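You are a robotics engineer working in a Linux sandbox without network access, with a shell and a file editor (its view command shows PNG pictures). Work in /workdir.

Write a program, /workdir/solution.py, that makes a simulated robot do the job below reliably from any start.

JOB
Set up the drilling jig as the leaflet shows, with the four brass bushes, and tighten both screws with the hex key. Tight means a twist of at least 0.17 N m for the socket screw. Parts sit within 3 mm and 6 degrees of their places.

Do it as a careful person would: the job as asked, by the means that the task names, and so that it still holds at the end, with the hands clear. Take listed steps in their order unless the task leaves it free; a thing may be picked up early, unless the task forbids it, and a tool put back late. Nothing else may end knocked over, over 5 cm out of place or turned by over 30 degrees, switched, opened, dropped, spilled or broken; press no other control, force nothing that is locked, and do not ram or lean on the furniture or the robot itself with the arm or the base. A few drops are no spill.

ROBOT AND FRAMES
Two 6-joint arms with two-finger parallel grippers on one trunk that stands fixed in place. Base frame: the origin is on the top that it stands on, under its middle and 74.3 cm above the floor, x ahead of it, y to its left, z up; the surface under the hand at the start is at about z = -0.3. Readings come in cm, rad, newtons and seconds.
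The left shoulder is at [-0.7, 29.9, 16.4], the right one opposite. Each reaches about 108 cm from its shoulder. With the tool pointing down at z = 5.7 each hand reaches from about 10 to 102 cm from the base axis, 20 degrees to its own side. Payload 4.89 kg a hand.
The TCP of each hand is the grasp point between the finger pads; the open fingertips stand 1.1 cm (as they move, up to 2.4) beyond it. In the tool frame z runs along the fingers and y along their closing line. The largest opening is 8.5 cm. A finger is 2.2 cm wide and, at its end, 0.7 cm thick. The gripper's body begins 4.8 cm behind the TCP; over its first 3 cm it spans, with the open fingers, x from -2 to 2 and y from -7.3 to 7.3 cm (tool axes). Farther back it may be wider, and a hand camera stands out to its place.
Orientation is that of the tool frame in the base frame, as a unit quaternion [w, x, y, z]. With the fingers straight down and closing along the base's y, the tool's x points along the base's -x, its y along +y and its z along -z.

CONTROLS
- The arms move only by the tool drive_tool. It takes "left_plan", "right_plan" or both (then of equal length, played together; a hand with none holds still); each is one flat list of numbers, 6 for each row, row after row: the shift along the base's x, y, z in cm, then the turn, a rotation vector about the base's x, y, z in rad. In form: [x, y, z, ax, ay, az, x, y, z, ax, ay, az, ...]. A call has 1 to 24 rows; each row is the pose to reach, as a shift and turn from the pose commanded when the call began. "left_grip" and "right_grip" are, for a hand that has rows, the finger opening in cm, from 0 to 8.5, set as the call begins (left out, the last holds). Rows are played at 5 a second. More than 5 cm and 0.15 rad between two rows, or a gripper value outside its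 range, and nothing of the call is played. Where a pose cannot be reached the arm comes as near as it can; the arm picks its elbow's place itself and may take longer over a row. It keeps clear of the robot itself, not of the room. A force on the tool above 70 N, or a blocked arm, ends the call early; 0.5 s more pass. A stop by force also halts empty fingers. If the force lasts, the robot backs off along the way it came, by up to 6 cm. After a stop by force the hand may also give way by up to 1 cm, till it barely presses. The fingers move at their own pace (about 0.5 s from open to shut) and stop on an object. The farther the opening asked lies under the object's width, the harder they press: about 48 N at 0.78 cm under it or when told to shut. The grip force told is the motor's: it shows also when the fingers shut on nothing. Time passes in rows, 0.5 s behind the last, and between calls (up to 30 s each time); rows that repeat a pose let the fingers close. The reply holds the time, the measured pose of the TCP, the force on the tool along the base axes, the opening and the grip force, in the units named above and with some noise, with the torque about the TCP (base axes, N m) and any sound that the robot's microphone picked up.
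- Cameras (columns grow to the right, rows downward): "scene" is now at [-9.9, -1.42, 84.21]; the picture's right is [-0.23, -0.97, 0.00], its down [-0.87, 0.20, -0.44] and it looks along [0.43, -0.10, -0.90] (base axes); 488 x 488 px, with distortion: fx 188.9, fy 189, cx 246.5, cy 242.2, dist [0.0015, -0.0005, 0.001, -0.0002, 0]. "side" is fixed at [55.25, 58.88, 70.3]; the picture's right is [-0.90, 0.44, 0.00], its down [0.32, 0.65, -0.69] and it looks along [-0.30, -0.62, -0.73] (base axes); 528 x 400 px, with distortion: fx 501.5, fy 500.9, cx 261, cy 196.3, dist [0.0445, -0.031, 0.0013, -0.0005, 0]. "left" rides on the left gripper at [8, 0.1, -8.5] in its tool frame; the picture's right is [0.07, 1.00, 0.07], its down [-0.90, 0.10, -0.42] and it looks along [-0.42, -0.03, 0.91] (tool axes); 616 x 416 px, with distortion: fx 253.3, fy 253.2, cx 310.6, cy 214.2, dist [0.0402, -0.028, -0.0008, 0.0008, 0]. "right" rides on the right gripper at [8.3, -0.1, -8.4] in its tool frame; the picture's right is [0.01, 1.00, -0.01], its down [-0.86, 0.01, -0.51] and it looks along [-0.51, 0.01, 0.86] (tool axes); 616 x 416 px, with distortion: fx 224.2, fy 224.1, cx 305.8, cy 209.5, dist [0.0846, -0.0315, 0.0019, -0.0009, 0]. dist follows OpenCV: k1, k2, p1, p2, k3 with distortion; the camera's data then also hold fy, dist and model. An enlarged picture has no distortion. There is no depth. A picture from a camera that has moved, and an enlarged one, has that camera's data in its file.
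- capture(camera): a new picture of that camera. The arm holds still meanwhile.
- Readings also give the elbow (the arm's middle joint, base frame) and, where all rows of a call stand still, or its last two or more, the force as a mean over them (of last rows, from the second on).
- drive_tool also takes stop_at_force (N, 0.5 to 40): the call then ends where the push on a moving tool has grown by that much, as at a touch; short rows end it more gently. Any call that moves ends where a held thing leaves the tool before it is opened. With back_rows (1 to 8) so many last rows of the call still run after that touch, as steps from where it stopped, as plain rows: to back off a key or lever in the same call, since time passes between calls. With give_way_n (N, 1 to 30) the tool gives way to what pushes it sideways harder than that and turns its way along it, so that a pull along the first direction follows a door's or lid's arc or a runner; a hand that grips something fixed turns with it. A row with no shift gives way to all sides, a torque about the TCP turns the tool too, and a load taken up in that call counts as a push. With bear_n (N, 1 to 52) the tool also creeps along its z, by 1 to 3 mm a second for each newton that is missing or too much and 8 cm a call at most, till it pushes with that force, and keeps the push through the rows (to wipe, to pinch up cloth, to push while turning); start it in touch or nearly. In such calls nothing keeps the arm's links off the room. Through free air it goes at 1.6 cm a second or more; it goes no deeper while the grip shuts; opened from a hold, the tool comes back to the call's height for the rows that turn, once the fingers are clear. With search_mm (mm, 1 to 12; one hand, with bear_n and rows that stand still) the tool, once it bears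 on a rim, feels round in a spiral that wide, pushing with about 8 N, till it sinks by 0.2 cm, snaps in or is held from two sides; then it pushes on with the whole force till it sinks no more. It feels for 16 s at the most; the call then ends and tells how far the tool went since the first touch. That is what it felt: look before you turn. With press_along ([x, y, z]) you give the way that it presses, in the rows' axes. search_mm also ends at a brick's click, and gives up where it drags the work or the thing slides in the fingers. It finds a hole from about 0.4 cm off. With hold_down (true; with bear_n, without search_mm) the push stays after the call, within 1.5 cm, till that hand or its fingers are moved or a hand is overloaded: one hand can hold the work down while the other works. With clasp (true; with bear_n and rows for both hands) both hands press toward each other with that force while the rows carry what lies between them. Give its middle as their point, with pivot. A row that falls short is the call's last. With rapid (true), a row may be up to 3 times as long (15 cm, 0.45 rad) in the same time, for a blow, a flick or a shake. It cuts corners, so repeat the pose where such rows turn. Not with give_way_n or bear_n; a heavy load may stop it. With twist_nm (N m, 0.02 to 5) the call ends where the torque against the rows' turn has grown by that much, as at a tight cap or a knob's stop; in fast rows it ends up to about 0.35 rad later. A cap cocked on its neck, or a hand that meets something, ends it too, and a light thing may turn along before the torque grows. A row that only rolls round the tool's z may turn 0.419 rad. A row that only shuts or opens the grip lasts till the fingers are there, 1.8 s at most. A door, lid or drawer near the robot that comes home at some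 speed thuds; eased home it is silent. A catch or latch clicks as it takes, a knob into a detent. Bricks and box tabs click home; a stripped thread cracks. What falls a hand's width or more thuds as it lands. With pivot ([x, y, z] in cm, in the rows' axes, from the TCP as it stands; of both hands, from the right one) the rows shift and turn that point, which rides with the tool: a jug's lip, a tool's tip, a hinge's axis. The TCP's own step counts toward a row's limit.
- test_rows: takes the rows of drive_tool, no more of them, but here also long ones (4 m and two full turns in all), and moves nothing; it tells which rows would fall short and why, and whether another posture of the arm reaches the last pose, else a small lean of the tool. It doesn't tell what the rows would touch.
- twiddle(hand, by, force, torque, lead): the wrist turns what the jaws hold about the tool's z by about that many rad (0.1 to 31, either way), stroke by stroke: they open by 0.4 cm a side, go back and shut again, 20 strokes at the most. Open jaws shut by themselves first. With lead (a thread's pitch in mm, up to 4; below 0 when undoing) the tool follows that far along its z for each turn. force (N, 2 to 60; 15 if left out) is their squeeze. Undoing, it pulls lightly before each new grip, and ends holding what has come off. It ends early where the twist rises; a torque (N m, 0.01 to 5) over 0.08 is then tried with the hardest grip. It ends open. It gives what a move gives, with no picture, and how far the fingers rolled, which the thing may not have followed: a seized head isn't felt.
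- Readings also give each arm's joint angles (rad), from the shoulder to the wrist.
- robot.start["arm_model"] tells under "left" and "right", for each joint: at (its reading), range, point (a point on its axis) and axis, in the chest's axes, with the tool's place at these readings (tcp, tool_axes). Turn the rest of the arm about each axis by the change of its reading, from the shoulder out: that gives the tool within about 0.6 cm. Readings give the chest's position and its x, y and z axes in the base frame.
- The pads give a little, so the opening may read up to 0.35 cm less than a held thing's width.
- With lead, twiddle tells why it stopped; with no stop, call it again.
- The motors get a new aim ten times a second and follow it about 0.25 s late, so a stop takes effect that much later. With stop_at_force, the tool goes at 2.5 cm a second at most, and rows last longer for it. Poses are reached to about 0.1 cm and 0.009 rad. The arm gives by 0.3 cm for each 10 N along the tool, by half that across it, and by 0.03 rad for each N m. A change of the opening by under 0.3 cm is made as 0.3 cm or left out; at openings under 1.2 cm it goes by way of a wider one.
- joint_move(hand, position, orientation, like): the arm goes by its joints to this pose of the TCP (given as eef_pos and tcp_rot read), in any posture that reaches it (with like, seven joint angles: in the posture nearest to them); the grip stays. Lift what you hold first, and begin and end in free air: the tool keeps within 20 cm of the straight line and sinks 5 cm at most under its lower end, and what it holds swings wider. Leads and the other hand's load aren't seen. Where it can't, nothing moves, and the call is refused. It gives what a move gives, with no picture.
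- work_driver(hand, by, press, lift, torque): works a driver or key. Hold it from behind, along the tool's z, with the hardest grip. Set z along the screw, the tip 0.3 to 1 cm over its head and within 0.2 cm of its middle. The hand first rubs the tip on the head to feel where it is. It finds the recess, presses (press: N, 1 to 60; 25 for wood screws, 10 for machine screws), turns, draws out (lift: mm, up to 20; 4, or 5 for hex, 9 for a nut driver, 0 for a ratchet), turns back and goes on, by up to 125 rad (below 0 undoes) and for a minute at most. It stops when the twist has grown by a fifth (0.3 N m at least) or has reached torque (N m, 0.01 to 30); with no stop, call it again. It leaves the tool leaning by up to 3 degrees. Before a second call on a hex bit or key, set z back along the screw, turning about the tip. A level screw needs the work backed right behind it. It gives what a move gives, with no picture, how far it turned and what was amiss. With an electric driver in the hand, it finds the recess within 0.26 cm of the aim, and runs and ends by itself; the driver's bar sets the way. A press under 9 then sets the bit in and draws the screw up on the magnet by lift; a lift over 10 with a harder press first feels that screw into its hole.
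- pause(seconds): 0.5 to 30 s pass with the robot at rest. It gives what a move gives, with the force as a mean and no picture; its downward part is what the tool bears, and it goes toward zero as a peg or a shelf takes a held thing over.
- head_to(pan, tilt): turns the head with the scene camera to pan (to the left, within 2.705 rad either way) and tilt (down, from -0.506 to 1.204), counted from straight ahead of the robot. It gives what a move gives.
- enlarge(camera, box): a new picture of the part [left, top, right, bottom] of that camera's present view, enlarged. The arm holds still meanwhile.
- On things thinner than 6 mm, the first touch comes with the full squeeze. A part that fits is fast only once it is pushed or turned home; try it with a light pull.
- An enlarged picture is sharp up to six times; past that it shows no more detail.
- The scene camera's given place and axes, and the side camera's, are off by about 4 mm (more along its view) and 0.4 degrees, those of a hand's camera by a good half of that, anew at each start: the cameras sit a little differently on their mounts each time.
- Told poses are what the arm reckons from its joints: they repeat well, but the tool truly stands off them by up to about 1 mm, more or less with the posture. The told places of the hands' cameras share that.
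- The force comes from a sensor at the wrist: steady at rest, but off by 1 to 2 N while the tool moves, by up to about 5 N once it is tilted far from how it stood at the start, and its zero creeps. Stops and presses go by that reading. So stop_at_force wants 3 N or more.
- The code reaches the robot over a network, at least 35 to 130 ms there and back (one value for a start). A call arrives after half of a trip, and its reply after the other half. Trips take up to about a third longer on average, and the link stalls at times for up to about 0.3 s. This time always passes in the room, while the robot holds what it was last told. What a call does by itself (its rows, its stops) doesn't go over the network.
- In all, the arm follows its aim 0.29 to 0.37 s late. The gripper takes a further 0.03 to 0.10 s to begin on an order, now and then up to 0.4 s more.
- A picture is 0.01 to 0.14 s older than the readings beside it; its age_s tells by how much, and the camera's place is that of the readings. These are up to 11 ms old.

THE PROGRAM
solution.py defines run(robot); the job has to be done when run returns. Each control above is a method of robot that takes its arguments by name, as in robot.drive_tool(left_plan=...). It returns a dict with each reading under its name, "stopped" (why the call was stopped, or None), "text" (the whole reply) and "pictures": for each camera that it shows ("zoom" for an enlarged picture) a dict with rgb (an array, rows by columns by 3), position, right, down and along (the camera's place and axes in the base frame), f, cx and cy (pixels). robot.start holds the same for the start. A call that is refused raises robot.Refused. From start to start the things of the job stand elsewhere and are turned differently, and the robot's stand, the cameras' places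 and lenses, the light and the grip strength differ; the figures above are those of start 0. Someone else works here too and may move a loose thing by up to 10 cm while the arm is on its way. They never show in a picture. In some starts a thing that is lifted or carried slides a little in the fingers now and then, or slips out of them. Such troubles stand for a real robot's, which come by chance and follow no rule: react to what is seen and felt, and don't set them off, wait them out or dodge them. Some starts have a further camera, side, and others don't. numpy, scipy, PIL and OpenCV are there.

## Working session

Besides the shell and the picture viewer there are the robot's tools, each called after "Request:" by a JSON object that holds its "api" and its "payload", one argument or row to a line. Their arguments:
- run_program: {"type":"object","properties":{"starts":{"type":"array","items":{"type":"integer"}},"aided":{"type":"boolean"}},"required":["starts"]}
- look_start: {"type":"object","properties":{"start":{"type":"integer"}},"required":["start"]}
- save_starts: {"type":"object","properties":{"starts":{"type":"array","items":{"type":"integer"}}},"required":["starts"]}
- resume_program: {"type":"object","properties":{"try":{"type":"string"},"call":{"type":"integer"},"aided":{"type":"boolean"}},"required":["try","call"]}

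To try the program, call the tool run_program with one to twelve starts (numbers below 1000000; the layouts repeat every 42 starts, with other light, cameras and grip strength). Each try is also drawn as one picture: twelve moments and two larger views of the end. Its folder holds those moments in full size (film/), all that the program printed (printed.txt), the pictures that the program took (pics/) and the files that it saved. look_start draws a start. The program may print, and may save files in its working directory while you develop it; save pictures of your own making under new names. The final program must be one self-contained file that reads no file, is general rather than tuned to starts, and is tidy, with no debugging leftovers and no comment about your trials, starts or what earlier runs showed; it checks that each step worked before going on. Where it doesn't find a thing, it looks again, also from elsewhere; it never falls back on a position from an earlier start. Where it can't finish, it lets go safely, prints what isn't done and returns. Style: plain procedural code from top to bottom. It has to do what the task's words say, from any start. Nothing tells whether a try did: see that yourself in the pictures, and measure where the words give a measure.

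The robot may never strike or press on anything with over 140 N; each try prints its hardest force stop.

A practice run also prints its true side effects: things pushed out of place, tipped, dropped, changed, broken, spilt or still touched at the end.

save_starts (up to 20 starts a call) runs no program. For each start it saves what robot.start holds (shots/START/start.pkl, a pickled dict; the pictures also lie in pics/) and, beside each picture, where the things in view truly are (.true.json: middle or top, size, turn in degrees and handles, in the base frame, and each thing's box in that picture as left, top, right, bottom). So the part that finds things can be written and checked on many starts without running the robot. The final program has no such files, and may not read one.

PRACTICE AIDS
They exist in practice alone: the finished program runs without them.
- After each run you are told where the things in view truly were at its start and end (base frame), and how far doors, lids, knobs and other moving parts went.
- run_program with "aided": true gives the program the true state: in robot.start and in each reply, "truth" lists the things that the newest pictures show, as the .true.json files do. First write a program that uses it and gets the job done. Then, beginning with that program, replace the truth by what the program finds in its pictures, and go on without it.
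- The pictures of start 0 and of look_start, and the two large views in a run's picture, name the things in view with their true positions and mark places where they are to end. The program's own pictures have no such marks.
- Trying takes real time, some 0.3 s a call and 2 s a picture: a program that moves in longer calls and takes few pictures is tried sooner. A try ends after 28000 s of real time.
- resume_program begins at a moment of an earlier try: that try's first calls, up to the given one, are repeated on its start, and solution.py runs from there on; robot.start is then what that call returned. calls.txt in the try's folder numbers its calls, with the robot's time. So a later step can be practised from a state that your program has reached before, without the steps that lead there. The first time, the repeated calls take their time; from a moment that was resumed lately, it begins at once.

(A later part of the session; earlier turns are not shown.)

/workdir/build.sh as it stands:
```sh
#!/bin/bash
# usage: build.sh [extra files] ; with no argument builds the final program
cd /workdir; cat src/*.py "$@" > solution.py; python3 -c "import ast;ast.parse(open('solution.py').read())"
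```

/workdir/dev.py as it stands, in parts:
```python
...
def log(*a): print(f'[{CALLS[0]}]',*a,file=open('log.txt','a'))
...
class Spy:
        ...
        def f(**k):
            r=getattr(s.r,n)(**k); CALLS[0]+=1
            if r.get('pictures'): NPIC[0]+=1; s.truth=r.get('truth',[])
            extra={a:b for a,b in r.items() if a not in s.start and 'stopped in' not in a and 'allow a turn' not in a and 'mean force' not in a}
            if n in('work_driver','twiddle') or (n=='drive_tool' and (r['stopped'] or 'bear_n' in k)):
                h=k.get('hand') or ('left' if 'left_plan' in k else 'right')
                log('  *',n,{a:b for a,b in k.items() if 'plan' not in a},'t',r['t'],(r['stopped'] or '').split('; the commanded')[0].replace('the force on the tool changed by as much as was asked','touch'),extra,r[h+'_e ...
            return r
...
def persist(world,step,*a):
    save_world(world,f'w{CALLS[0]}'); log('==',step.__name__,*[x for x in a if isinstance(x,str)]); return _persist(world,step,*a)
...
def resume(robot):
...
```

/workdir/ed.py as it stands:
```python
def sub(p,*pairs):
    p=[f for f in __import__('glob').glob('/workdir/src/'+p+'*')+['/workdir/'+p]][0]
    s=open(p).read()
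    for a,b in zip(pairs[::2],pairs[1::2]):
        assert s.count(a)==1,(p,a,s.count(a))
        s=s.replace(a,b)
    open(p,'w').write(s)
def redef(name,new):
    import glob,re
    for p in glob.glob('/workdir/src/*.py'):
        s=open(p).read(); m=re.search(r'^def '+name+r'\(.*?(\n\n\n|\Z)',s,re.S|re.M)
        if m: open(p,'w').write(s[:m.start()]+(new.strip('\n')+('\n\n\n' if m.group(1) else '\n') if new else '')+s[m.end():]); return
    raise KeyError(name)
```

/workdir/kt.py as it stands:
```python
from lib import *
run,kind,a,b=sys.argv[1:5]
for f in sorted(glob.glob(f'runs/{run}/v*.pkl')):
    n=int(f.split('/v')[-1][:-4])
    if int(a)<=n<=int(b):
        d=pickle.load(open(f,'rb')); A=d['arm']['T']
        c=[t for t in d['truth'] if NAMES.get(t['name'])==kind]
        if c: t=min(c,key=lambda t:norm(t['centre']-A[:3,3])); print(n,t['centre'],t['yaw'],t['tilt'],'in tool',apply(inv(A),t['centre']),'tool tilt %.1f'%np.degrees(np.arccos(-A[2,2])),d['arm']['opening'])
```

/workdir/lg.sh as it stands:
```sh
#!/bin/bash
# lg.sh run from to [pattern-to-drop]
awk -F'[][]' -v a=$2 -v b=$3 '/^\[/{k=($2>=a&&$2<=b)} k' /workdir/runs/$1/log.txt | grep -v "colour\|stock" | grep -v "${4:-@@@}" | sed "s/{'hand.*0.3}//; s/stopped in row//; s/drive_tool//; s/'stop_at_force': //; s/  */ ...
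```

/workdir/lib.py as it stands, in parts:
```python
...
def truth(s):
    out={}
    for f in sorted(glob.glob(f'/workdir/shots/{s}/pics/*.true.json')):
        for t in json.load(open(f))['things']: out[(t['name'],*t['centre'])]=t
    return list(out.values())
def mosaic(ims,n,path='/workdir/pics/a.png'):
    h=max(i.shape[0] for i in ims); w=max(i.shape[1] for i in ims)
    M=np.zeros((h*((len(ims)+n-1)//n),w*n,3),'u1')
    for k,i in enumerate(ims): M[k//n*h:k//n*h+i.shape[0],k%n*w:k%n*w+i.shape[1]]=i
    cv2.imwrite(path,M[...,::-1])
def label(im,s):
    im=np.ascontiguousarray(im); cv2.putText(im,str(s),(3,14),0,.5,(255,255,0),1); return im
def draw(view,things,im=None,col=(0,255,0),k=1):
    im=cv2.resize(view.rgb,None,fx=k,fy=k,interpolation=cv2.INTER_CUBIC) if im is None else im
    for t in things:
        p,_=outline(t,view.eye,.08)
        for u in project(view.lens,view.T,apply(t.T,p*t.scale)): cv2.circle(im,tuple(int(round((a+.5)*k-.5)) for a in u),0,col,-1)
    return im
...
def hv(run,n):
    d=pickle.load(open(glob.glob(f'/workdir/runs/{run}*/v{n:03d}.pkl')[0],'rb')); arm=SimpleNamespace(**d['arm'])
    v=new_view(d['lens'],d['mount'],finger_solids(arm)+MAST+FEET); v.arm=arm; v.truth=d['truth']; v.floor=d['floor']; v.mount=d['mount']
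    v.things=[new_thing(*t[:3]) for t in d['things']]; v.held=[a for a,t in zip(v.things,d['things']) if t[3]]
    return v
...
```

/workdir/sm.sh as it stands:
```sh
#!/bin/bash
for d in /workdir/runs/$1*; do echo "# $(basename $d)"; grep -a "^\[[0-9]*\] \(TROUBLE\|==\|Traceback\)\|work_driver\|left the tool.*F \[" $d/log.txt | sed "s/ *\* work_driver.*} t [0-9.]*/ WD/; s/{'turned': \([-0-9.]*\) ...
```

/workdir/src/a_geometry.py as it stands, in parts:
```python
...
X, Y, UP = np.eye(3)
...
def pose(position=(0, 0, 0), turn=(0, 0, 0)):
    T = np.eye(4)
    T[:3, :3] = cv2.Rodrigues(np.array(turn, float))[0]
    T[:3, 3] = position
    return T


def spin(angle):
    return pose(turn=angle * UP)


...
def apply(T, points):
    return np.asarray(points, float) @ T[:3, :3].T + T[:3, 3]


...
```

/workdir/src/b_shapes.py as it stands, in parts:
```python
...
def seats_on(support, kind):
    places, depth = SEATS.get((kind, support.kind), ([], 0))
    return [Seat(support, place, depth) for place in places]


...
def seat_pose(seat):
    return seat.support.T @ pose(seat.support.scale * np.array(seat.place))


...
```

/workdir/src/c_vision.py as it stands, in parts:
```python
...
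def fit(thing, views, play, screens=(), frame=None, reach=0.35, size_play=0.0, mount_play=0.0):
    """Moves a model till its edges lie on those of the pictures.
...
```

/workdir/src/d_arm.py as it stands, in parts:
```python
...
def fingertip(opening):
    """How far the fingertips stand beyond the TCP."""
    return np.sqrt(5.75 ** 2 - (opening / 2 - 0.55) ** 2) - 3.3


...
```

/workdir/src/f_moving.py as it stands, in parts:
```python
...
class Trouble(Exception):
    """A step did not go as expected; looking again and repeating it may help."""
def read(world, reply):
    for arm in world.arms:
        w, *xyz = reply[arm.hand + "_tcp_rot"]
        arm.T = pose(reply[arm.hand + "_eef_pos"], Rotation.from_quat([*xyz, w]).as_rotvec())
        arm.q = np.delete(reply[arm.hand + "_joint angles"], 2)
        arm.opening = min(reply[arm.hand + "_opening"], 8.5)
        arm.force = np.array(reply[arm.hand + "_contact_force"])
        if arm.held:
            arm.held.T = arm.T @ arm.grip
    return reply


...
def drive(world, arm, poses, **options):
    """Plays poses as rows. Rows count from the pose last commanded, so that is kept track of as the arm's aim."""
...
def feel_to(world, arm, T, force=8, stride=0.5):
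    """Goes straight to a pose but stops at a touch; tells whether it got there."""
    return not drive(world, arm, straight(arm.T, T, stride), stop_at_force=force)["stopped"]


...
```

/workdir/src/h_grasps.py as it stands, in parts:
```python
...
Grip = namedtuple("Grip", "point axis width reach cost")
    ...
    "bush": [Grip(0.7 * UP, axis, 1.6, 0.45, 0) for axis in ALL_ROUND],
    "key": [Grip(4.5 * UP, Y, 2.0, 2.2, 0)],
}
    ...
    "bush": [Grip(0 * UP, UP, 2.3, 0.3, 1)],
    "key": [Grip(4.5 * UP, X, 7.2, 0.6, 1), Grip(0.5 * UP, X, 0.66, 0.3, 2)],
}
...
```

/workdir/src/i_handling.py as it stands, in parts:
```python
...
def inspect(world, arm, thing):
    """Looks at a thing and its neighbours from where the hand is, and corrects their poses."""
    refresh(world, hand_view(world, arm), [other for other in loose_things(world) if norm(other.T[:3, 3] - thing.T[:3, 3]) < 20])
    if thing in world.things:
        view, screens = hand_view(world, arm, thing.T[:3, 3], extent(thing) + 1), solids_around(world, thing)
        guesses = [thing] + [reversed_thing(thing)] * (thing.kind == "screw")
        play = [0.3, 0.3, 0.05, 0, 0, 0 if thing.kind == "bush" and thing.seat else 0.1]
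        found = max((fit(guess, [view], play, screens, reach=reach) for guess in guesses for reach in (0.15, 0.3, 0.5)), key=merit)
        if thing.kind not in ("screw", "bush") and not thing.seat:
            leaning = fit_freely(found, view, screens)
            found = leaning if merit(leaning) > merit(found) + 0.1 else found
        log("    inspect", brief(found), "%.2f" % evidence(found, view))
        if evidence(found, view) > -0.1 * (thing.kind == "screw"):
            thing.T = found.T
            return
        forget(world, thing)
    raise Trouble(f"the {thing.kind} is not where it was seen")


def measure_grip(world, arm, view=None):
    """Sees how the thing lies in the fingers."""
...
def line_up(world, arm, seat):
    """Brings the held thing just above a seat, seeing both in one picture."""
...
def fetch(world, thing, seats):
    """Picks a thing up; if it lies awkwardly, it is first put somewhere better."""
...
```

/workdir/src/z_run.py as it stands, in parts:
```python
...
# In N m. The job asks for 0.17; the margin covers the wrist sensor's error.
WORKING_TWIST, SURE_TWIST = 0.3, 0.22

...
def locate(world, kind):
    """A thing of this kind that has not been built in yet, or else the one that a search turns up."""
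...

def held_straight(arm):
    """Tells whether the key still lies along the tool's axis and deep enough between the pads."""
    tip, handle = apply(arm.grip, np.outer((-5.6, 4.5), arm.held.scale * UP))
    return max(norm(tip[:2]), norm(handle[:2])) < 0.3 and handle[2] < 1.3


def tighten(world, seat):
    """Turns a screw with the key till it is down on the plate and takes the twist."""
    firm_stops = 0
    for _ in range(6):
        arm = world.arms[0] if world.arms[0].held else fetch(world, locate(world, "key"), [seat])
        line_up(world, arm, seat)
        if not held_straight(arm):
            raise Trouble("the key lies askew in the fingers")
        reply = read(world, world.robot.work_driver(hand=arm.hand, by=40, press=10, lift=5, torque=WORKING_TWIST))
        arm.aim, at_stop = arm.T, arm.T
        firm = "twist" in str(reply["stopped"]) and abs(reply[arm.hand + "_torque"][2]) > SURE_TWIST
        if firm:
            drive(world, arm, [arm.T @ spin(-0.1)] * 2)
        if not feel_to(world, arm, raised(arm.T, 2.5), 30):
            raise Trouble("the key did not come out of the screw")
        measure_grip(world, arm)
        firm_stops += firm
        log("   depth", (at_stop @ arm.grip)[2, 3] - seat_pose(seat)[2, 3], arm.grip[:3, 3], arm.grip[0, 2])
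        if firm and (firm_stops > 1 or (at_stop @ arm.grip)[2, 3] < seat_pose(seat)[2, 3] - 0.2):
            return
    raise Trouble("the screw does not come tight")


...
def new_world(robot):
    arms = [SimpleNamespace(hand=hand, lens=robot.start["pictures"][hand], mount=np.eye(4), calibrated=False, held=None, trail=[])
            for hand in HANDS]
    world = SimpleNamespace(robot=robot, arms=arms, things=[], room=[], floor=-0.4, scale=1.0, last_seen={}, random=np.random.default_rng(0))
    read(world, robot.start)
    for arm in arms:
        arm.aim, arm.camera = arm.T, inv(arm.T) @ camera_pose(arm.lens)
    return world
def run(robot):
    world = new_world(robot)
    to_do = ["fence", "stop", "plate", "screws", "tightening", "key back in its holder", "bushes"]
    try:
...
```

```bash
cd /workdir && python3 - <<'E'
from lib import *
ims=[]
for run,n in (('031_start1',323),('031_start1',337),('031_start3',296)):
    fs=sorted(glob.glob(f'runs/{run}/v*.pkl'),key=lambda f:abs(int(f.split('/v')[-1][:-4])-n))
    n=int(fs[0].split('/v')[-1][:-4]); v=hv(run,n)
    ims+= [label(v.rgb.copy(),n), draw(v,[t for t in v.things if t.kind!='leaflet'])]
mosaic(ims,2)
E
W=200 ./lg.sh 031_start3 275 390 | head -70
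```

```text
[275] confirm <screw [36.86 6.79 3.13] yaw -86.7 tilt 0.0 m0.63 s0.57> [-0.06 -0.08 -0.02 0. 0. 0. ]
[275] put right seat(plate,[36.92 6.87 3.15]) -> None
[275] install screw seat(plate,[36.92 6.87 3.15]) -> <screw [36.86 6.79 3.13] yaw -86.7 tilt 0.0 m0.65 s1.00>
[275] == tighten
[275] grasp <key [ 41.09 -19.93 5.65] yaw -98.5 tilt 0.0> plan(right 0.24 0.24 zin[ 0. 0. -1.])
[280] inspect <key [ 41.12 -19.79 5.66] yaw -98.8 tilt 0.0 m1.00 s1.00> 0.55
[286] measure_grip right -> <key [ 41.11 -19.49 13.33] yaw -98.9 tilt 4.1 m0.88 s0.53>
[286] pick <key [ 41.11 -19.49 13.33] yaw -98.9 tilt 4.1> [seat(plate,[36.67 11.25 10.34])] -> right
[289] measure_grip right -> <key [36.68 11.25 14.88] yaw -86.4 tilt 0.1 m0.82 s0.53>
[292] measure_grip right -> <key [36.67 11.24 12.4 ] yaw -86.5 tilt 0.2 m0.88 s0.55>
[292] off [-0.05 -0. -2.09 -0.1 -0.15 -0. ] <plate [35.54 8.98 3.42] yaw -86.7 tilt 0.0 m0.91 s0.38>
[295] measure_grip right -> <key [36.58 11.22 11.35] yaw -86.5 tilt 0.3 m0.88 s0.54>
[295] off [ 0.04 0.02 -1.03 -0.11 -0.23 -0. ] <plate [35.56 8.98 3.42] yaw -86.7 tilt 0.0 m0.94 s0.34>
[297] tighten seat(plate,[36.63 11.24 10.31]) TROUBLE the key lies askew in the fingers
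[297] TROUBLE the key lies askew in the fingers
[302] measure_grip right -> <key [ 41.15 -19.86 13.23] yaw -98.7 tilt 0.5 m0.85 s0.53>
[306] measure_grip right -> <key [ 41.13 -19.95 11. ] yaw -98.8 tilt 0.4 m0.83 s0.56>
[306] off [-0.02 0.12 -5.37 0.29 -0.22 -0.1 ] <holder [ 34.73 -21.87 1.64] yaw -98.9 tilt 0.0 m0.89 s0.21>
[309] measure_grip right -> <key [ 41.16 -19.84 9.55] yaw -98.9 tilt 0.2 m0.84 s0.56>
[309] off [-0.03 0. -3.94 0.11 0.15 0.05] <holder [ 34.75 -21.88 1.61] yaw -98.8 tilt 0.0 m0.85 s0.20>
[312] * {6} t 434.2 4 (right hand): touch {} [41.14, -19.68, 13.93] F [-0.9, -0.5, 1.0] M [0.11, -0.09, 0.03] 1.96
[312] gap 3.814991642698133
[313] * {'bear_n': 12, 'search_mm': 3, 'press_along': [0, 0, -1]} t 451.6 {'the right tool went since the first touch': [-0.28, -0.01, -0.01]} [40.89, -19.7, 13.93] F [0.7, -2.1, 7.9] M [0.08, -0.07, 
[314] * {10} t 452.8 3 (right hand): touch {} [40.92, -19.72, 13.93] F [-0.1, -1.1, 0.8] M [0.14, -0.07, 0.01] 1.96
[314] gap end 3.8152710148566262
[316] measure_grip right -> <key [ 40.83 -19.85 12.18] yaw -99.2 tilt 0.2 m0.86 s0.53>
[320] measure_grip right -> <key [ 41.09 -19.82 10.71] yaw -99.1 tilt 0.4 m0.91 s0.55>
[320] off [ 0.05 -0.02 -5.08 -0.37 -0.12 0.09] <holder [ 34.76 -21.86 1.64] yaw -99.0 tilt 0.0 m0.86 s0.22>
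[323] measure_grip right -> <key [ 41.11 -19.85 9.6 ] yaw -98.7 tilt 0.2 m0.90 s0.55>
[323] off [ 0.03 0.03 -3.99 0.15 -0.02 -0.2 ] <holder [ 34.76 -21.86 1.62] yaw -98.9 tilt 0.0 m0.82 s0.21>
[326] * {6} t 460.4 3 (right hand): touch {} [41.08, -19.65, 13.93] F [-0.8, -0.2, 1.5] M [0.09, -0.09, 0.02] 1.96
[326] gap 3.779682550612889
[327] * {'bear_n': 12, 'search_mm': 3, 'press_along': [0, 0, -1]} t 477.7 {'the right tool went since the first touch': [-0.22, 0.06, 0.0]} [40.87, -19.57, 13.93] F [0.1, -1.5, 7.4] M [0.01, -0.06, 0.
[328] * {10} t 479.0 3 (right hand): touch {} [40.83, -19.58, 13.93] F [-0.4, -0.4, 1.0] M [0.1, -0.07, 0.02] 1.96
[328] gap end 3.7794415691296797
[330] measure_grip right -> <key [ 40.74 -19.71 12.23] yaw -99.1 tilt 0.3 m0.93 s0.53>
[334] measure_grip right -> <key [ 41.16 -19.92 10.7 ] yaw -98.6 tilt 0.1 m0.88 s0.56>
[334] off [-0. 0.08 -5.09 -0.14 -0. -0.27] <holder [ 34.78 -21.87 1.62] yaw -98.9 tilt 0.0 m0.88 s0.21>
[337] measure_grip right -> <key [ 41.08 -19.82 9.6 ] yaw -98.6 tilt 0.1 m0.88 s0.55>
[337] off [ 0.05 -0.02 -3.99 -0.11 0.04 -0.27] <holder [ 34.76 -21.88 1.61] yaw -98.8 tilt 0.0 m0.85 s0.21>
[340] * {6} t 486.7 4 (right hand): touch {} [41.07, -19.72, 13.91] F [0.1, -0.3, 0.9] M [0.09, 0.01, 0.02] 1.96
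[340] gap 3.750273774302147
[341] * {'bear_n': 12, 'search_mm': 3, 'press_along': [0, 0, -1]} t 504.1 {'the right tool went since the first touch': [-0.33, 0.02, 0.0]} [40.74, -19.7, 13.93] F [1.6, -0.4, 6.8] M [-0.13, -0.04, 0.
[342] * {10} t 505.4 4 (right hand): touch {} [40.78, -19.69, 13.93] F [0.4, 0.3, 1.3] M [0.0, 0.02, 0.02] 1.96
[342] gap end 3.770746204864417
[343] put right seat(holder,[ 41.14 -19.84 5.61]) TROUBLE the key does not go in
[343] free_hand TROUBLE the key does not go in
[343] TROUBLE the key does not go in
[345] measure_grip right -> <key [ 40.6 -19.85 12.15] yaw -99.2 tilt 0.2 m0.93 s0.53>
[349] measure_grip right -> <key [ 41.04 -19.83 10.67] yaw -98.7 tilt 0.3 m0.87 s0.56>
[349] off [ 0.09 -0.03 -5.06 -0.27 -0.03 -0.31] <holder [ 34.74 -21.88 1.62] yaw -99.0 tilt 0.0 m0.84 s0.23>
[352] measure_grip right -> <key [ 41.05 -19.83 9.67] yaw -98.5 tilt 0.3 m0.89 s0.55>
[352] off [ 0.09 -0.01 -4.05 -0.28 -0.06 -0.35] <holder [ 34.76 -21.87 1.62] yaw -98.9 tilt 0.0 m0.86 s0.22>
[355] * {6} t 513.6 3 (right hand): touch {} [41.12, -19.74, 13.94] F [-0.2, 0.1, 1.1] M [0.04, -0.04, 0.03] 1.96
[355] gap 3.793185128220852
[356] * {'bear_n': 12, 'search_mm': 3, 'press_along': [0, 0, -1]} t 530.9 {'the right tool went since the first touch': [-0.25, 0.0, 0.0]} [40.86, -19.71, 13.95] F [1.6, -1.2, 7.8] M [-0.11, 0.0, 0.01
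[357] * {10} t 532.2 3 (right hand): touch {} [40.84, -19.69, 13.95] F [0.5, -0.4, 0.9] M [0.11, 0.0, 0.01] 1.96
[357] gap end 3.8034289015416682
[359] measure_grip right -> <key [ 40.79 -19.8 12.2 ] yaw -98.8 tilt 0.1 m0.88 s0.53>
[363] measure_grip right -> <key [ 41.04 -19.86 10.73] yaw -98.7 tilt 0.1 m0.86 s0.56>
[363] off [ 0.09 -0.02 -5.11 -0.09 -0.08 -0.25] <holder [ 34.74 -21.91 1.63] yaw -99.0 tilt 0.0 m0.86 s0.23>
[366] measure_grip right -> <key [ 41.04 -19.86 9.62] yaw -98.6 tilt 0.2 m0.86 s0.55>
[366] off [ 0.12 0.02 -3.99 -0.09 -0.13 -0.32] <holder [ 34.77 -21.87 1.63] yaw -98.9 tilt 0.0 m0.83 s0.21>
[369] * {6} t 539.6 3 (right hand): touch {} [41.13, -19.73, 13.94] F [-0.4, -0.6, 0.6] M [0.12, -0.08, 0.0] 1.96
[369] gap 3.7809351679995684
[370] * {'bear_n': 12, 'search_mm': 3, 'press_along': [0, 0, -1]} t 556.9 {'the right tool went since the first touch': [-0.26, 0.0, 0.0]} [40.87, -19.71, 13.92] F [0.8, -1.5, 9.6] M [-0.1, 0.03, 0.0]
[371] * {10} t 558.2 4 (right hand): touch {} [40.8, -19.73, 13.92] F [0.6, 0.2, 1.3] M [0.02, 0.1, 0.0] 1.96
[371] gap end 3.7610645187046954
[373] measure_grip right -> <key [ 40.83 -19.84 12.2 ] yaw -99.3 tilt 0.1 m0.93 s0.53>
[377] measure_grip right -> <key [ 41.2 -19.85 10.77] yaw -98.8 tilt 0.2 m0.92 s0.56>
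```

View /workdir/pics/a.png

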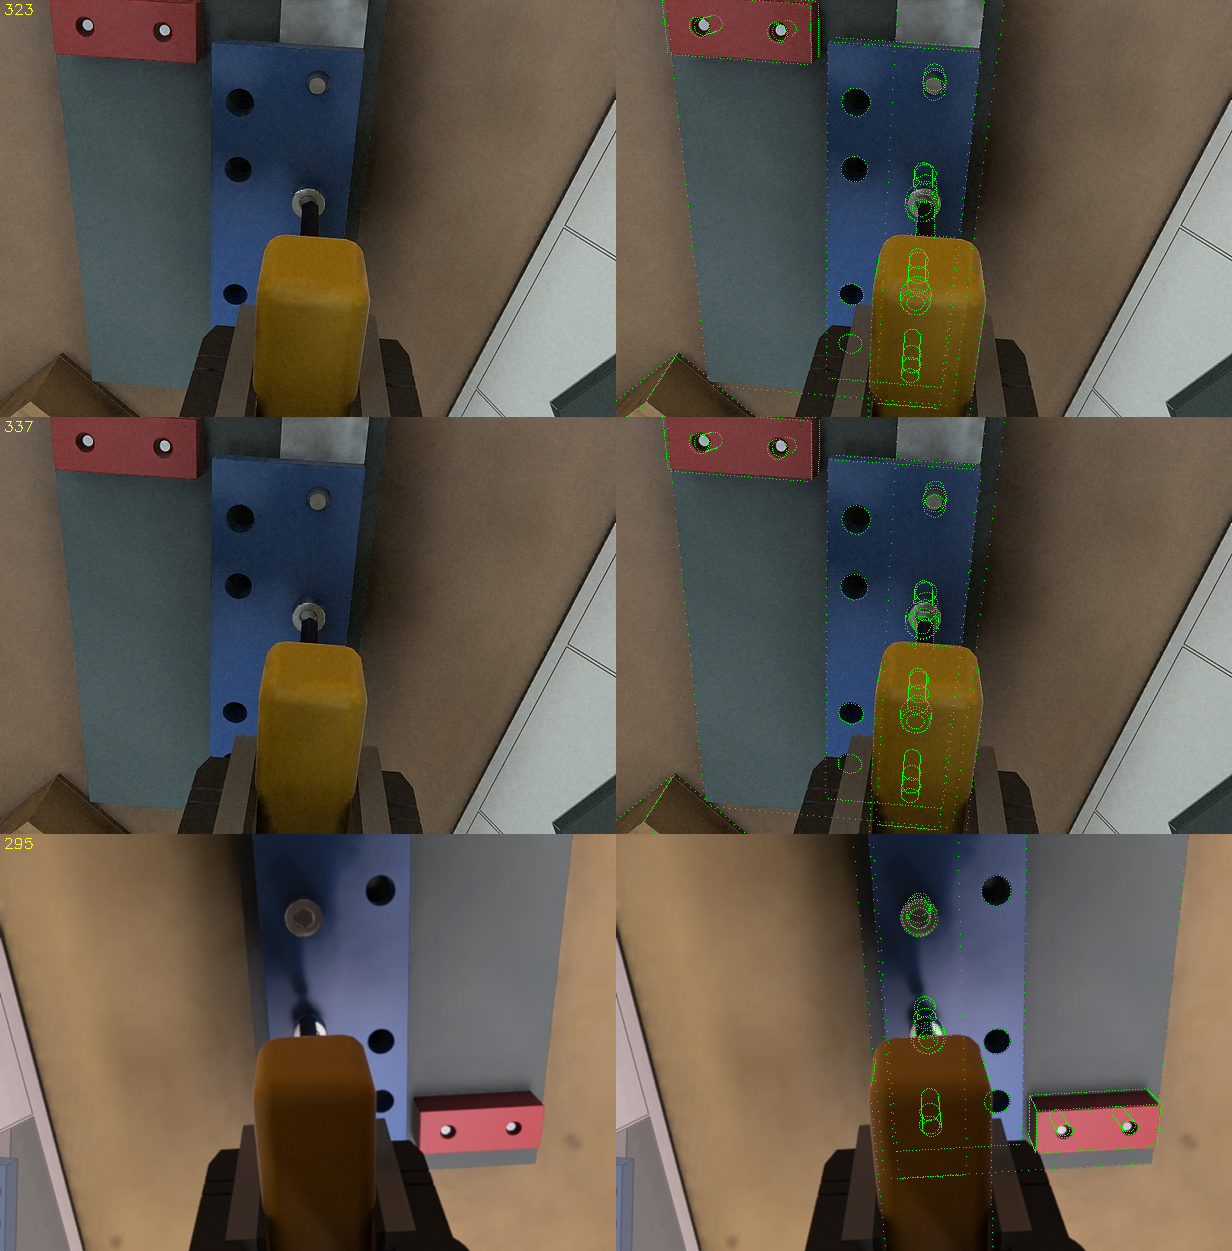

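```bash
cd /workdir && python3 - <<'E'
from ed import *
sub('h_','''    "key": [Grip(4.5 * UP, Y, 2.0, 2.2, 0)],''','''    "key": [Grip(4.5 * UP, X, 7.2, 2.4, 0)],''',
'''    "key": [Grip(4.5 * UP, X, 7.2, 0.6, 1), Grip(0.5 * UP, X, 0.66, 0.3, 2)],''','''    "key": [Grip(4.5 * UP, X, 7.2, 0.6, 1), Grip(4.5 * UP, Y, 2.0, 1.0, 1), Grip(0.5 * UP, X, 0.66, 0.3, 2)],''')
sub('f_','''        arm.force = np.array(reply[arm.hand + "_contact_force"])
''','''        arm.twist = reply[arm.hand + "_torque"][2]
''')
sub('i_','''        found = max((fit(guess, [view], play, screens, reach=reach) for guess in guesses for reach in (0.15, 0.3, 0.5)), key=merit)
''','''        found = max((fit(guess, [view], play, screens, reach=reach) for guess in guesses for reach in (0.15, 0.3, 0.5)), key=merit)
        if thing.kind == "key" and thing.seat:
            found = fit(found, [view], [0.2, 0.2, 0.03, 0.04, 0.04, 0.05], screens)
''')
redef('held_straight','''
def held_straight(arm):
    """Tells whether the key still lies along the tool's axis and deep enough between the pads."""
    tip, handle = apply(arm.grip, np.outer((-5.6, 4.5), arm.held.scale * UP))
    return max(norm(tip[:2]), norm(handle[:2])) < 0.6 and handle[2] < fingertip(arm.opening) - 0.8


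def takes_twist(world, arm, idle):
    """Turns the key on in small steps till the resting wrist feels the twist that is asked for; tells whether it did."""
    for _ in range(25):
        drive(world, arm, [arm.aim @ spin(0.025)] * 2)
        if arm.twist - idle > SURE_TWIST:
            log("   twist", arm.twist, idle, _)
            return True
    return False


def draw_out(world, arm, idle):
    """Takes the twist off the key and lifts it out of the screw."""
    for _ in range(6):
        if abs(arm.twist - idle) > 0.05:
            drive(world, arm, [arm.aim @ spin(-0.06 * np.sign(arm.twist - idle))] * 2)
        if feel_to(world, arm, arm.aim @ pose(-2.5 * UP), 20, 0.2):
            return
        drive(world, arm, [arm.aim] * 5, give_way_n=2)
    raise Trouble("the key did not come out of the screw")
''')
redef('tighten','''
def tighten(world, seat):
    """Turns a screw with the key till it is down on the plate and takes the twist."""
    for _ in range(8):
        arm = world.arms[0] if world.arms[0].held else fetch(world, locate(world, "key"), [seat])
        line_up(world, arm, seat)
        if not held_straight(arm):
            raise Trouble("the key lies askew in the fingers")
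        idle = arm.twist
        log("   tip", apply(arm.grip, -5.6 * world.scale * UP), arm.grip[:2, 2] * 57)
        reply = read(world, world.robot.work_driver(hand=arm.hand, by=40, press=10, lift=5, torque=WORKING_TWIST))
        arm.aim, at_stop = arm.T, arm.T
        firm = "twist" in str(reply["stopped"]) and takes_twist(world, arm, idle)
        draw_out(world, arm, idle)
        measure_grip(world, arm)
        log("   depth", (at_stop @ arm.grip)[2, 3] - seat_pose(seat)[2, 3], firm)
        if firm:
            return
    raise Trouble("the screw does not come tight")
''')
sub('z_','WORKING_TWIST, SURE_TWIST = 0.3, 0.22','WORKING_TWIST, SURE_TWIST = 0.3, 0.28','    return world\ndef run','    return world\n\n\ndef run')
E
cat > exp/e21.py <<'E'
RUNS=['031']
def run2(robot):
    robot=Spy(robot); world=resume(robot)
    plate=[t for t in world.things if t.kind=='plate'][0]
    for seat in seats_on(plate, "key"):
        persist(world, tighten, seat)
    persist(world, put_key_back)
    for seat in seats_on(plate, "bush"):
        persist(world, install, "bush", seat)
    print(persist(world, check_over, plate))
    persist(world, park, *world.arms)
E
./build.sh dev.py exp/e21.py
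```

```text
(no output)
```

Request:
{"api": "resume_program", "payload": {
  "try": "031_start3",
  "call": 275,
  "aided": true
}}

```text
start 3: the program ran to its end; ended at 370 s after 9 calls; force stops 0; side effects: none; picture: runs/033_start3/film.png
truly, at the start (base frame, cm): jig fence middle [41.3, 51.0, 0.4], turned 19.0 degrees; side stop middle [41.1, 43.4, 0.5], turned 137.0 degrees; bush plate middle [13.4, 25.0, 0.3], turned 108.0 degrees; brass bush middle [29.8, -14.6, 4.0], turned -19.0 degrees; brass bush middle [29.1, -18.9, 4.0], turned 76.0 degrees; brass bush middle [28.5, -23.2, 4.0], turned 25.0 degrees; brass bush middle [27.9, -27.4, 4.0], turned -132.0 degrees; socket screw middle [47.0, 4.2, 0.2], turned -152.0 degrees; socket screw middle [16.4, -17.7, 0.2], turned -28.0 degrees; hex key middle [41.6, -19.6, 6.2], turned -98.0 degrees; black bush middle [35.1, -15.4, 4.0], turned -98.0 degrees; black bush middle [34.5, -19.7, 4.0], turned -98.0 degrees; leaflet middle [60.9, 6.9, 12.6], turned -85.0 degrees; bush holder middle [34.7, -21.9, 1.8], turned -98.0 degrees
truly, at the end (base frame, cm): jig fence middle [41.3, 51.0, 0.4], turned 19.0 degrees; side stop middle [41.1, 43.4, 0.5], turned 137.0 degrees; bush plate middle [13.4, 25.0, 0.3], turned 108.0 degrees; brass bush middle [29.8, -14.6, 4.0], turned -19.0 degrees; brass bush middle [29.1, -18.9, 4.0], turned 76.0 degrees; brass bush middle [28.5, -23.2, 4.0], turned 25.0 degrees; brass bush middle [27.9, -27.4, 4.0], turned -132.0 degrees; socket screw middle [47.0, 4.2, 0.2], turned -152.0 degrees; socket screw middle [16.4, -17.7, 0.2], turned -28.0 degrees; leaflet middle [60.9, 6.9, 12.6], turned -85.0 degrees
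CRASH
```

```bash
cd /workdir && ./sm.sh 033; W=200 ./lg.sh 033_start3 275 420 "off \|measure_grip" | head -60; python3 kt.py 033_start3 key 275 400 | cut -c1-100
```

```text
# 033_start3
514: tighten;514: ! no clear way for the arm;516: ! no clear way for the arm;518: ! no clear way for the arm;519: ! no clear way for the arm;520: ! no clear way for the arm;521: ! no clear way for the arm;522: ! no clear way for the arm;523: ! no clear way for the arm;523: Traceback (most recent call last):;
```

Request:
{"api": "resume_program", "payload": {
  "try": "031_start4",
  "call": 255,
  "aided": true
}}

```text
start 4: the program ran to its end; ended at 1515 s after 510 calls; force stops 0; side effects: jig key is still touched; picture: runs/034_start4/film.png
truly, at the start (base frame, cm): jig fence middle [22.1, 45.3, 0.6], turned -97.0 degrees; side stop middle [30.5, 44.0, 0.6], turned 140.0 degrees; bush plate middle [36.1, 21.7, 0.5], turned 152.0 degrees; brass bush middle [20.8, -21.0, 3.7], turned 18.0 degrees; brass bush middle [20.6, -24.7, 3.7], turned -100.0 degrees; brass bush middle [20.4, -28.5, 3.7], turned -178.0 degrees; brass bush middle [20.1, -32.3, 3.7], turned 180.0 degrees; socket screw middle [12.5, -20.0, 0.4], turned -179.0 degrees; socket screw middle [28.7, -14.8, 0.4], turned -67.0 degrees; leaflet middle [48.9, -7.6, 12.3], turned -101.0 degrees; hex key middle [31.5, -24.5, 5.5], turned -93.0 degrees; black bush middle [25.5, -21.3, 3.7], turned -93.0 degrees; black bush middle [25.3, -25.0, 3.7], turned -93.0 degrees; bush holder middle [25.6, -26.9, 1.8], turned -93.0 degrees
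truly, at the end (base frame, cm): jig fence middle [29.7, -1.0, 2.3], turned -93.0 degrees; side stop middle [23.0, 6.8, 2.3], turned -93.0 degrees; bush plate middle [28.6, -1.0, 3.5], turned -93.0 degrees; brass bush middle [16.5, -18.6, 3.7], turned 25.0 degrees; brass bush middle [17.1, -22.3, 3.7], turned -94.0 degrees; brass bush middle [17.8, -25.9, 3.7], turned -157.0 degrees; brass bush middle [18.5, -29.6, 3.7], turned -164.0 degrees; socket screw middle [29.6, -3.1, 3.1], turned 56.0 degrees; socket screw middle [29.8, 1.0, 3.1], turned -130.0 degrees; hex key middle [27.8, -19.4, 11.4], turned -80.0 degrees; black bush middle [21.8, -21.5, 3.7], turned -80.0 degrees; black bush middle [21.1, -17.8, 3.7], turned -79.0 degrees; bush holder middle [22.5, -23.2, 1.8], turned -79.0 degrees; leaflet middle [48.9, -7.6, 12.3], turned -101.0 degrees
CRASH
```

```bash
cd /workdir && ./sm.sh 034; W=200 ./lg.sh 034_start4 255 360 "off \|measure_grip" | head -60; python3 kt.py 034_start4 key 255 330 | cut -c1-100
```

```text
# 034_start4
255: tighten;283: WD NOREC 0.0;297: WD NOREC 0.0;314: ! the key lies askew in the fingers;380: ! the key does not go in;483: WD NOREC 0.0;497: ! the key lies askew in the fingers;552: ! the key does not go in;612: ! the key does not go in;663: ! the key does not go in;716: ! the key does not go in;765: ! the key does not go in;765: Traceback (most recent call last):;

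[255] resume (np.float64(0.04685557720282697), '/workdir/runs/031_start4/w255.pkl')
[255] == tighten
[255] grasp <key [ 31.45 -24.5 5.5 ] yaw -93.6 tilt 0.0> plan(left 0.23 0.23 zin[ 0. 0. -1.])
[262] inspect <key [ 31.49 -24.38 5.54] yaw -93.5 tilt 0.9 m0.83 s0.80> 0.38
[268] pick <key [ 31.45 -24.41 13.22] yaw -93.1 tilt 1.8> [seat(plate,[29.81 1.03 10.01])] -> left
[282] tip [ 0.16 -0.13 8.64] [0.8 0.75]
[283] * work_driver t 475.0 the bit has found no recess {'turned': 0.0} [30.5, 0.86, 14.1] F [-0.3, -0.1, -0.2] M [0.03, -0.09, -0.03] 6.75
[285] depth 0.5441074880580299 False
[296] tip [0.2 0.02 9.19] [0.86 0.18]
[297] * work_driver t 533.9 the bit has found no recess {'turned': 0.0} [30.38, 0.8, 15.34] F [-1.0, 0.1, 6.6] M [0.05, 0.0, 0.02] 6.8
[299] depth 1.0536464001917683 False
[314] tighten seat(plate,[29.87 1.08 9.93]) TROUBLE the key lies askew in the fingers
[314] TROUBLE the key lies askew in the fingers
[335] * {6} t 572.4 6 (left hand): touch {} [31.63, -24.58, 14.5] F [0.1, -0.5, 1.0] M [0.09, 0.04, 0.01] 6.8
[335] gap 3.321581915435237
[336] * {'bear_n': 12, 'search_mm': 3, 'press_along': [0, 0, -1]} t 589.8 {'the left tool went since the first touch': [-0.34, -0.05, 0.01]} [31.28, -24.67, 14.52] F [2.5, -1.7, 7.0] M [-0.14, 0.01, 0
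[337] * {10} t 591.2 4 (left hand): touch {} [31.39, -24.64, 14.51] F [1.0, -0.3, 1.6] M [-0.05, 0.08, 0.0] 6.8
[337] gap end 3.3316126113612103
[355] * {6} t 606.9 4 (left hand): touch {} [31.81, -24.64, 14.53] F [0.4, -0.4, -0.1] M [0.1, 0.07, 0.0] 6.8
[355] gap 3.7461725519508473
[356] * {'bear_n': 12, 'search_mm': 3, 'press_along': [0, 0, -1]} t 616.9 5 (left hand): it sank and bears again, or is held from two sides {'the left tool went since the first touch': [0.2, -0.06, -3
[357] * {10} t 618.4 4 (left hand): touch {} [32.0, -24.74, 11.13] F [-0.8, 0.0, 0.9] M [0.05, -0.02, -0.01] 6.8
[357] gap 0.343057932532135
[358] * {'bear_n': 12, 'search_mm': 3, 'press_along': [0, 0, -1]} t 635.8 {'the left tool went since the first touch': [-0.09, 0.28, 0.0]} [31.89, -24.48, 11.14] F [-3.4, -2.7, 8.5] M [0.05, -0.05, 0.
[359] * {10} t 637.3 4 (left hand): touch {} [31.99, -24.38, 11.14] F [-1.4, -1.4, 0.5] M [-0.05, -0.07, 0.02] 6.8
[359] gap end 0.35117337599010057
261 [31.5, -24.5, 5.5] -93.0 0 in tool [-0.12  0.03 11.23] tool tilt 0.3 8.25
262 [31.5, -24.5, 5.5] -93.0 0 in tool [-0.12  0.03 11.23] tool tilt 0.3 8.25
268 [31.4, -24.4, 13.1] -93.0 0 in tool [ 0.1  -0.03  3.73] tool tilt 0.8 6.75
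271 [29.8, 1.0, 14.5] -94.0 2 in tool [ 0.06 -0.03  3.72] tool tilt 1.6 6.75
274 [29.8, 1.1, 12.1] -94.0 1 in tool [ 0.07 -0.02  3.73] tool tilt 0.5 6.75
277 [29.9, 1.1, 10.9] -94.0 1 in tool [ 0.08 -0.04  3.69] tool tilt 0.5 6.75
280 [30.0, 1.1, 10.6] -94.0 1 in tool [ 0.08 -0.05  3.66] tool tilt 1.1 6.75
285 [30.4, 0.9, 12.9] -135.0 2 in tool [ 0.06 -0.01  3.7 ] tool tilt 1.9 6.75
288 [29.9, 1.1, 13.8] -93.0 1 in tool [0.09 0.01 4.32] tool tilt 0.7 6.75
291 [29.9, 1.1, 11.9] -93.0 1 in tool [0.08 0.03 4.38] tool tilt 0.7 6.75
294 [30.1, 1.0, 10.5] -93.0 1 in tool [0.06 0.04 4.36] tool tilt 1.0 6.75
299 [30.3, 0.9, 12.6] -67.0 2 in tool [0.01 0.01 5.01] tool tilt 1.7 6.8
300 [30.3, 0.9, 12.6] -67.0 2 in tool [0.01 0.01 5.01] tool tilt 1.7 6.8
303 [29.9, 0.9, 11.9] -67.0 1 in tool [ 0.09 -0.03  4.98] tool tilt 0.7 6.8
306 [29.5, 0.8, 10.9] -67.0 8 in tool [-0.    0.03  4.95] tool tilt 7.5 6.8
309 [29.6, 0.8, 10.8] -67.0 6 in tool [ 0.02 -0.    5.02] tool tilt 5.9 6.8
312 [29.7, 0.9, 10.9] -67.0 4 in tool [ 0.05 -0.03  4.93] tool tilt 3.9 6.8
319 [31.2, -24.5, 12.4] -93.0 4 in tool [-0.05  0.04  5.56] tool tilt 4.6 6.8
320 [31.2, -24.5, 12.4] -93.0 4 in tool [-0.05  0.04  5.56] tool tilt 4.6 6.8
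323 [31.3, -24.5, 10.3] -93.0 4 in tool [-0.08  0.03  5.63] tool tilt 4.6 6.8
326 [31.2, -24.5, 9.3] -93.0 6 in tool [-0.02  0.01  5.57] tool tilt 6.2 6.8
329 [31.4, -24.6, 9.3] -93.0 4 in tool [0.02 0.03 5.59] tool tilt 3.7 6.8
```

```bash
cd /workdir && python3 - <<'E'
from lib import *
ims=[]
for n in (262,280,306):
    v=hv('034_start4',n)
    ims+= [label(v.rgb.copy(),n), draw(v,[t for t in v.things if t.kind=='key'])]
mosaic(ims,2)
E
W=140 ./lg.sh 034_start4 268 312 "@@" | grep "grip\|off"
```

```text
[268] measure_grip left -> <key [ 31.45 -24.41 13.22] yaw -93.1 tilt 1.8 m0.80 s0.79>
[271] measure_grip left -> <key [29.75 0.95 14.56] yaw -93.6 tilt 1.3 m0.82 s0.90>
[274] measure_grip left -> <key [29.77 1.04 12.18] yaw -93.9 tilt 0.2 m0.71 s0.62>
[274] off [ 0.09 0.03 -2.26 0.22 0.1 0. ] <plate [28.61 -0.93 3.42] yaw -93.4 tilt 0.0 m0.97 s0.83>
[277] measure_grip left -> <key [29.76 1.08 11.2 ] yaw -94.0 tilt 0.7 m0.85 s0.61>
[277] off [ 0.13 -0.03 -1.26 0.29 0.67 0. ] <plate [28.64 -0.95 3.44] yaw -93.4 tilt 0.0 m0.97 s0.82>
[280] measure_grip left -> <key [29.85 1.1 10.89] yaw -94.0 tilt 0.0 m0.89 s0.61>
[280] off [ 0.02 -0.05 -0.95 -0.03 -0.03 0. ] <plate [28.62 -0.96 3.44] yaw -93.4 tilt 0.0 m0.97 s0.83>
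[285] measure_grip left -> <key [30.36 0.93 12.98] yaw -135.6 tilt 1.9 m0.83 s0.90>
[288] measure_grip left -> <key [29.85 1.1 13.88] yaw -93.9 tilt 0.2 m0.83 s0.90>
[291] measure_grip left -> <key [29.72 1.14 12.35] yaw -93.7 tilt 0.9 m0.85 s0.65>
[291] off [ 0.17 -0.06 -2.4 -0.47 0.76 0. ] <plate [28.64 -0.92 3.45] yaw -93.4 tilt 0.0 m0.98 s0.82>
[294] measure_grip left -> <key [29.89 1.01 10.94] yaw -93.8 tilt 0.2 m0.73 s0.67>
[294] off [ 0. 0.03 -1.02 0.09 -0.17 0. ] <plate [28.64 -0.95 3.42] yaw -93.4 tilt 0.0 m0.96 s0.83>
[299] measure_grip left -> <key [30.02 0.81 13.24] yaw -67.1 tilt 1.1 m0.69 s0.90>
[300] measure_grip left -> <key [30.24 0.92 12.75] yaw -67.2 tilt 1.3 m0.74 s0.90>
[303] measure_grip left -> <key [30.33 1.2 11.98] yaw -67.2 tilt 7.0 m0.77 s0.65>
[303] off [-0.46 -0.12 -2.07 -2.98 6.3 0. ] <plate [28.62 -0.92 3.41] yaw -93.4 tilt 0.0 m0.97 s0.79>
[306] measure_grip left -> <key [29.77 0.98 10.98] yaw -67.2 tilt 1.8 m0.80 s0.79>
[306] off [ 0.11 0.08 -1.07 0.42 -1.7 0. ] <plate [28.63 -0.94 3.41] yaw -93.4 tilt 0.0 m0.98 s0.78>
[309] measure_grip left -> <key [29.75 0.96 10.94] yaw -67.0 tilt 2.0 m0.81 s0.76>
[309] off [ 0.11 0.11 -1.01 0.42 -1.99 0. ] <plate [28.6 -0.93 3.44] yaw -93.4 tilt 0.0 m0.97 s0.78>
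[312] measure_grip left -> <key [29.93 1.1 10.95] yaw -67.2 tilt 0.7 m0.74 s0.70>
[312] off [-0.06 -0.02 -1.02 -0.29 0.68 0. ] <plate [28.62 -0.92 3.43] yaw -93.4 tilt 0.0 m0.97 s0.78>
```

View /workdir/pics/a.png

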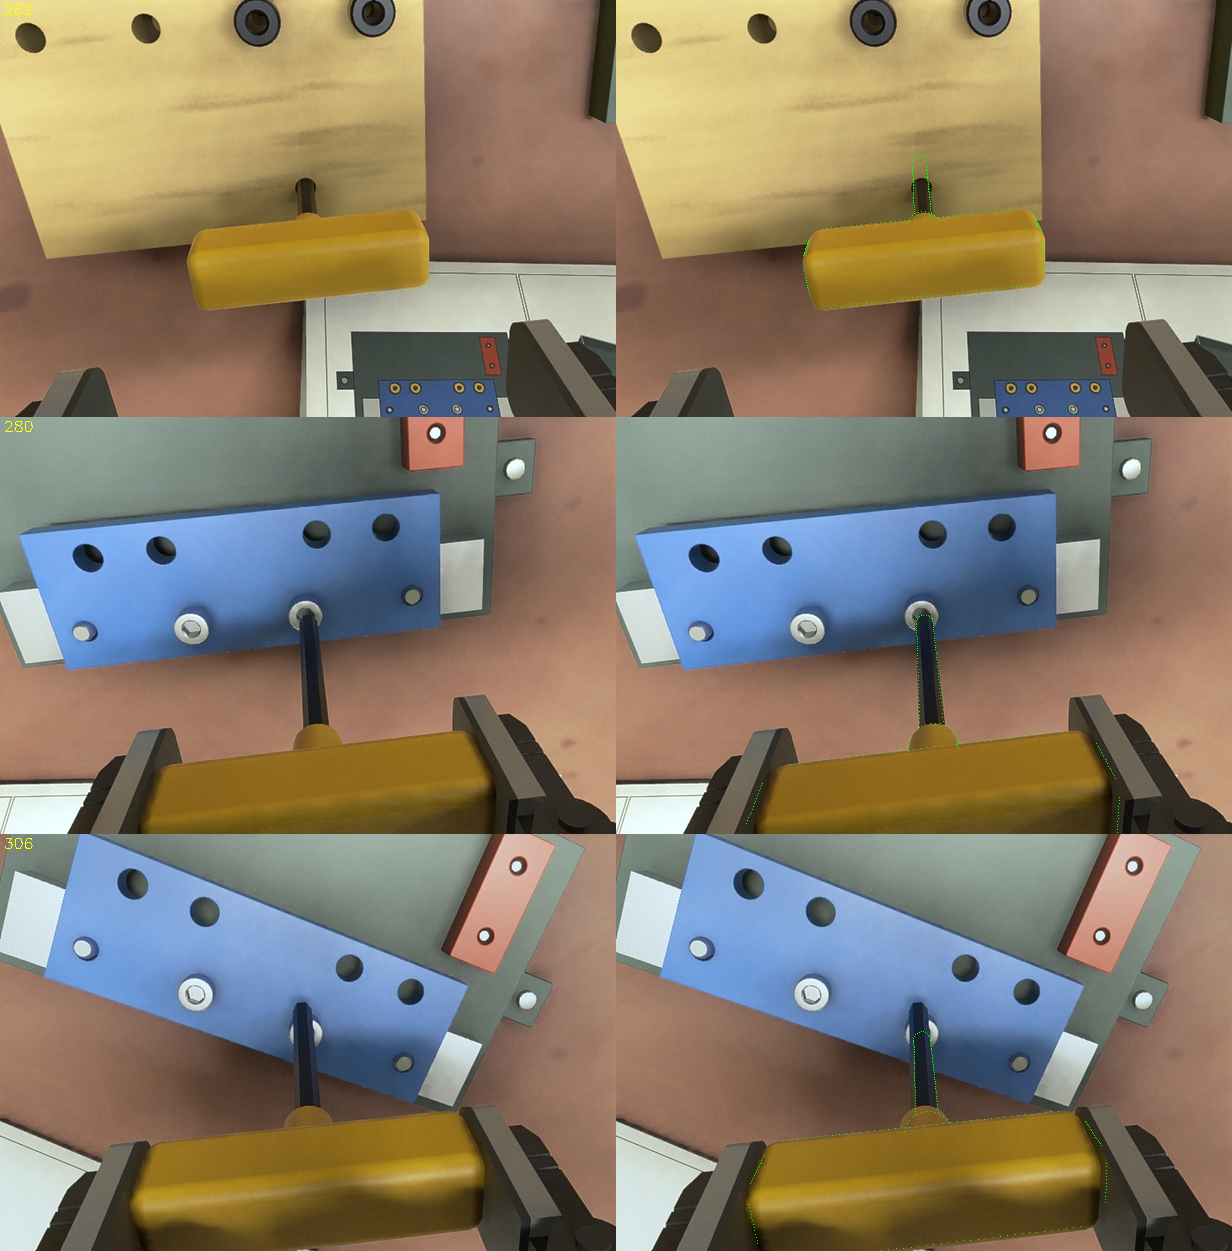

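```bash
cd /workdir && python3 - <<'E'
from lib import *
rows=[]
for s in range(42):
    t=truth(s); k=[a for a in t if a['name']=='hex key']; f=[a for a in t if a['name']=='jig fence']; h=[a for a in t if a['name']=='bush holder']; sc=[a for a in t if 'screw' in a['name']]
    if k and f: rows.append([max(f[0]['size'])/20,*k[0]['size']])
R=np.array(sorted(rows)); print(R[::3]); print((R[:,1:]/R[:,:1]).mean(0)*100,(R[:,1:]/R[:,:1]).std(0)*100)
v=hv('034_start4',262); print([ (t.kind,t.scale) for t in v.things if t.kind=='key'],[t for t in v.truth if 'key' in t['name']])
E
```

```text
[[ 0.93  6.7   1.8  10.4 ]
 [ 0.93  6.7   1.9  10.4 ]
 [ 0.93  6.7   1.9  10.5 ]
 [ 0.94  6.8   1.9  10.6 ]
 [ 0.96  6.9   1.9  10.7 ]
 [ 0.97  7.    1.9  10.9 ]
 [ 0.97  7.    1.9  10.9 ]
 [ 0.98  7.1   2.   11.  ]
 [ 1.01  7.3   2.   11.3 ]
 [ 1.02  7.3   2.   11.3 ]
 [ 1.03  7.5   2.1  11.6 ]
 [ 1.05  7.6   2.1  11.8 ]
 [ 1.06  7.6   2.1  11.9 ]
 [ 1.07  7.7   2.1  12.  ]]
[ 720.7   199.28 1120.74] [2.74 3.29 3.11]
[('key', np.float64(0.9415565246918366))] [{'name': 'hex key', 'centre': [31.5, -24.5, 5.5], 'size': [6.8, 1.9, 10.6], 'yaw': -93.0, 'tilt': 0, 'foot_top_z': [0.3, 10.8]}]
```

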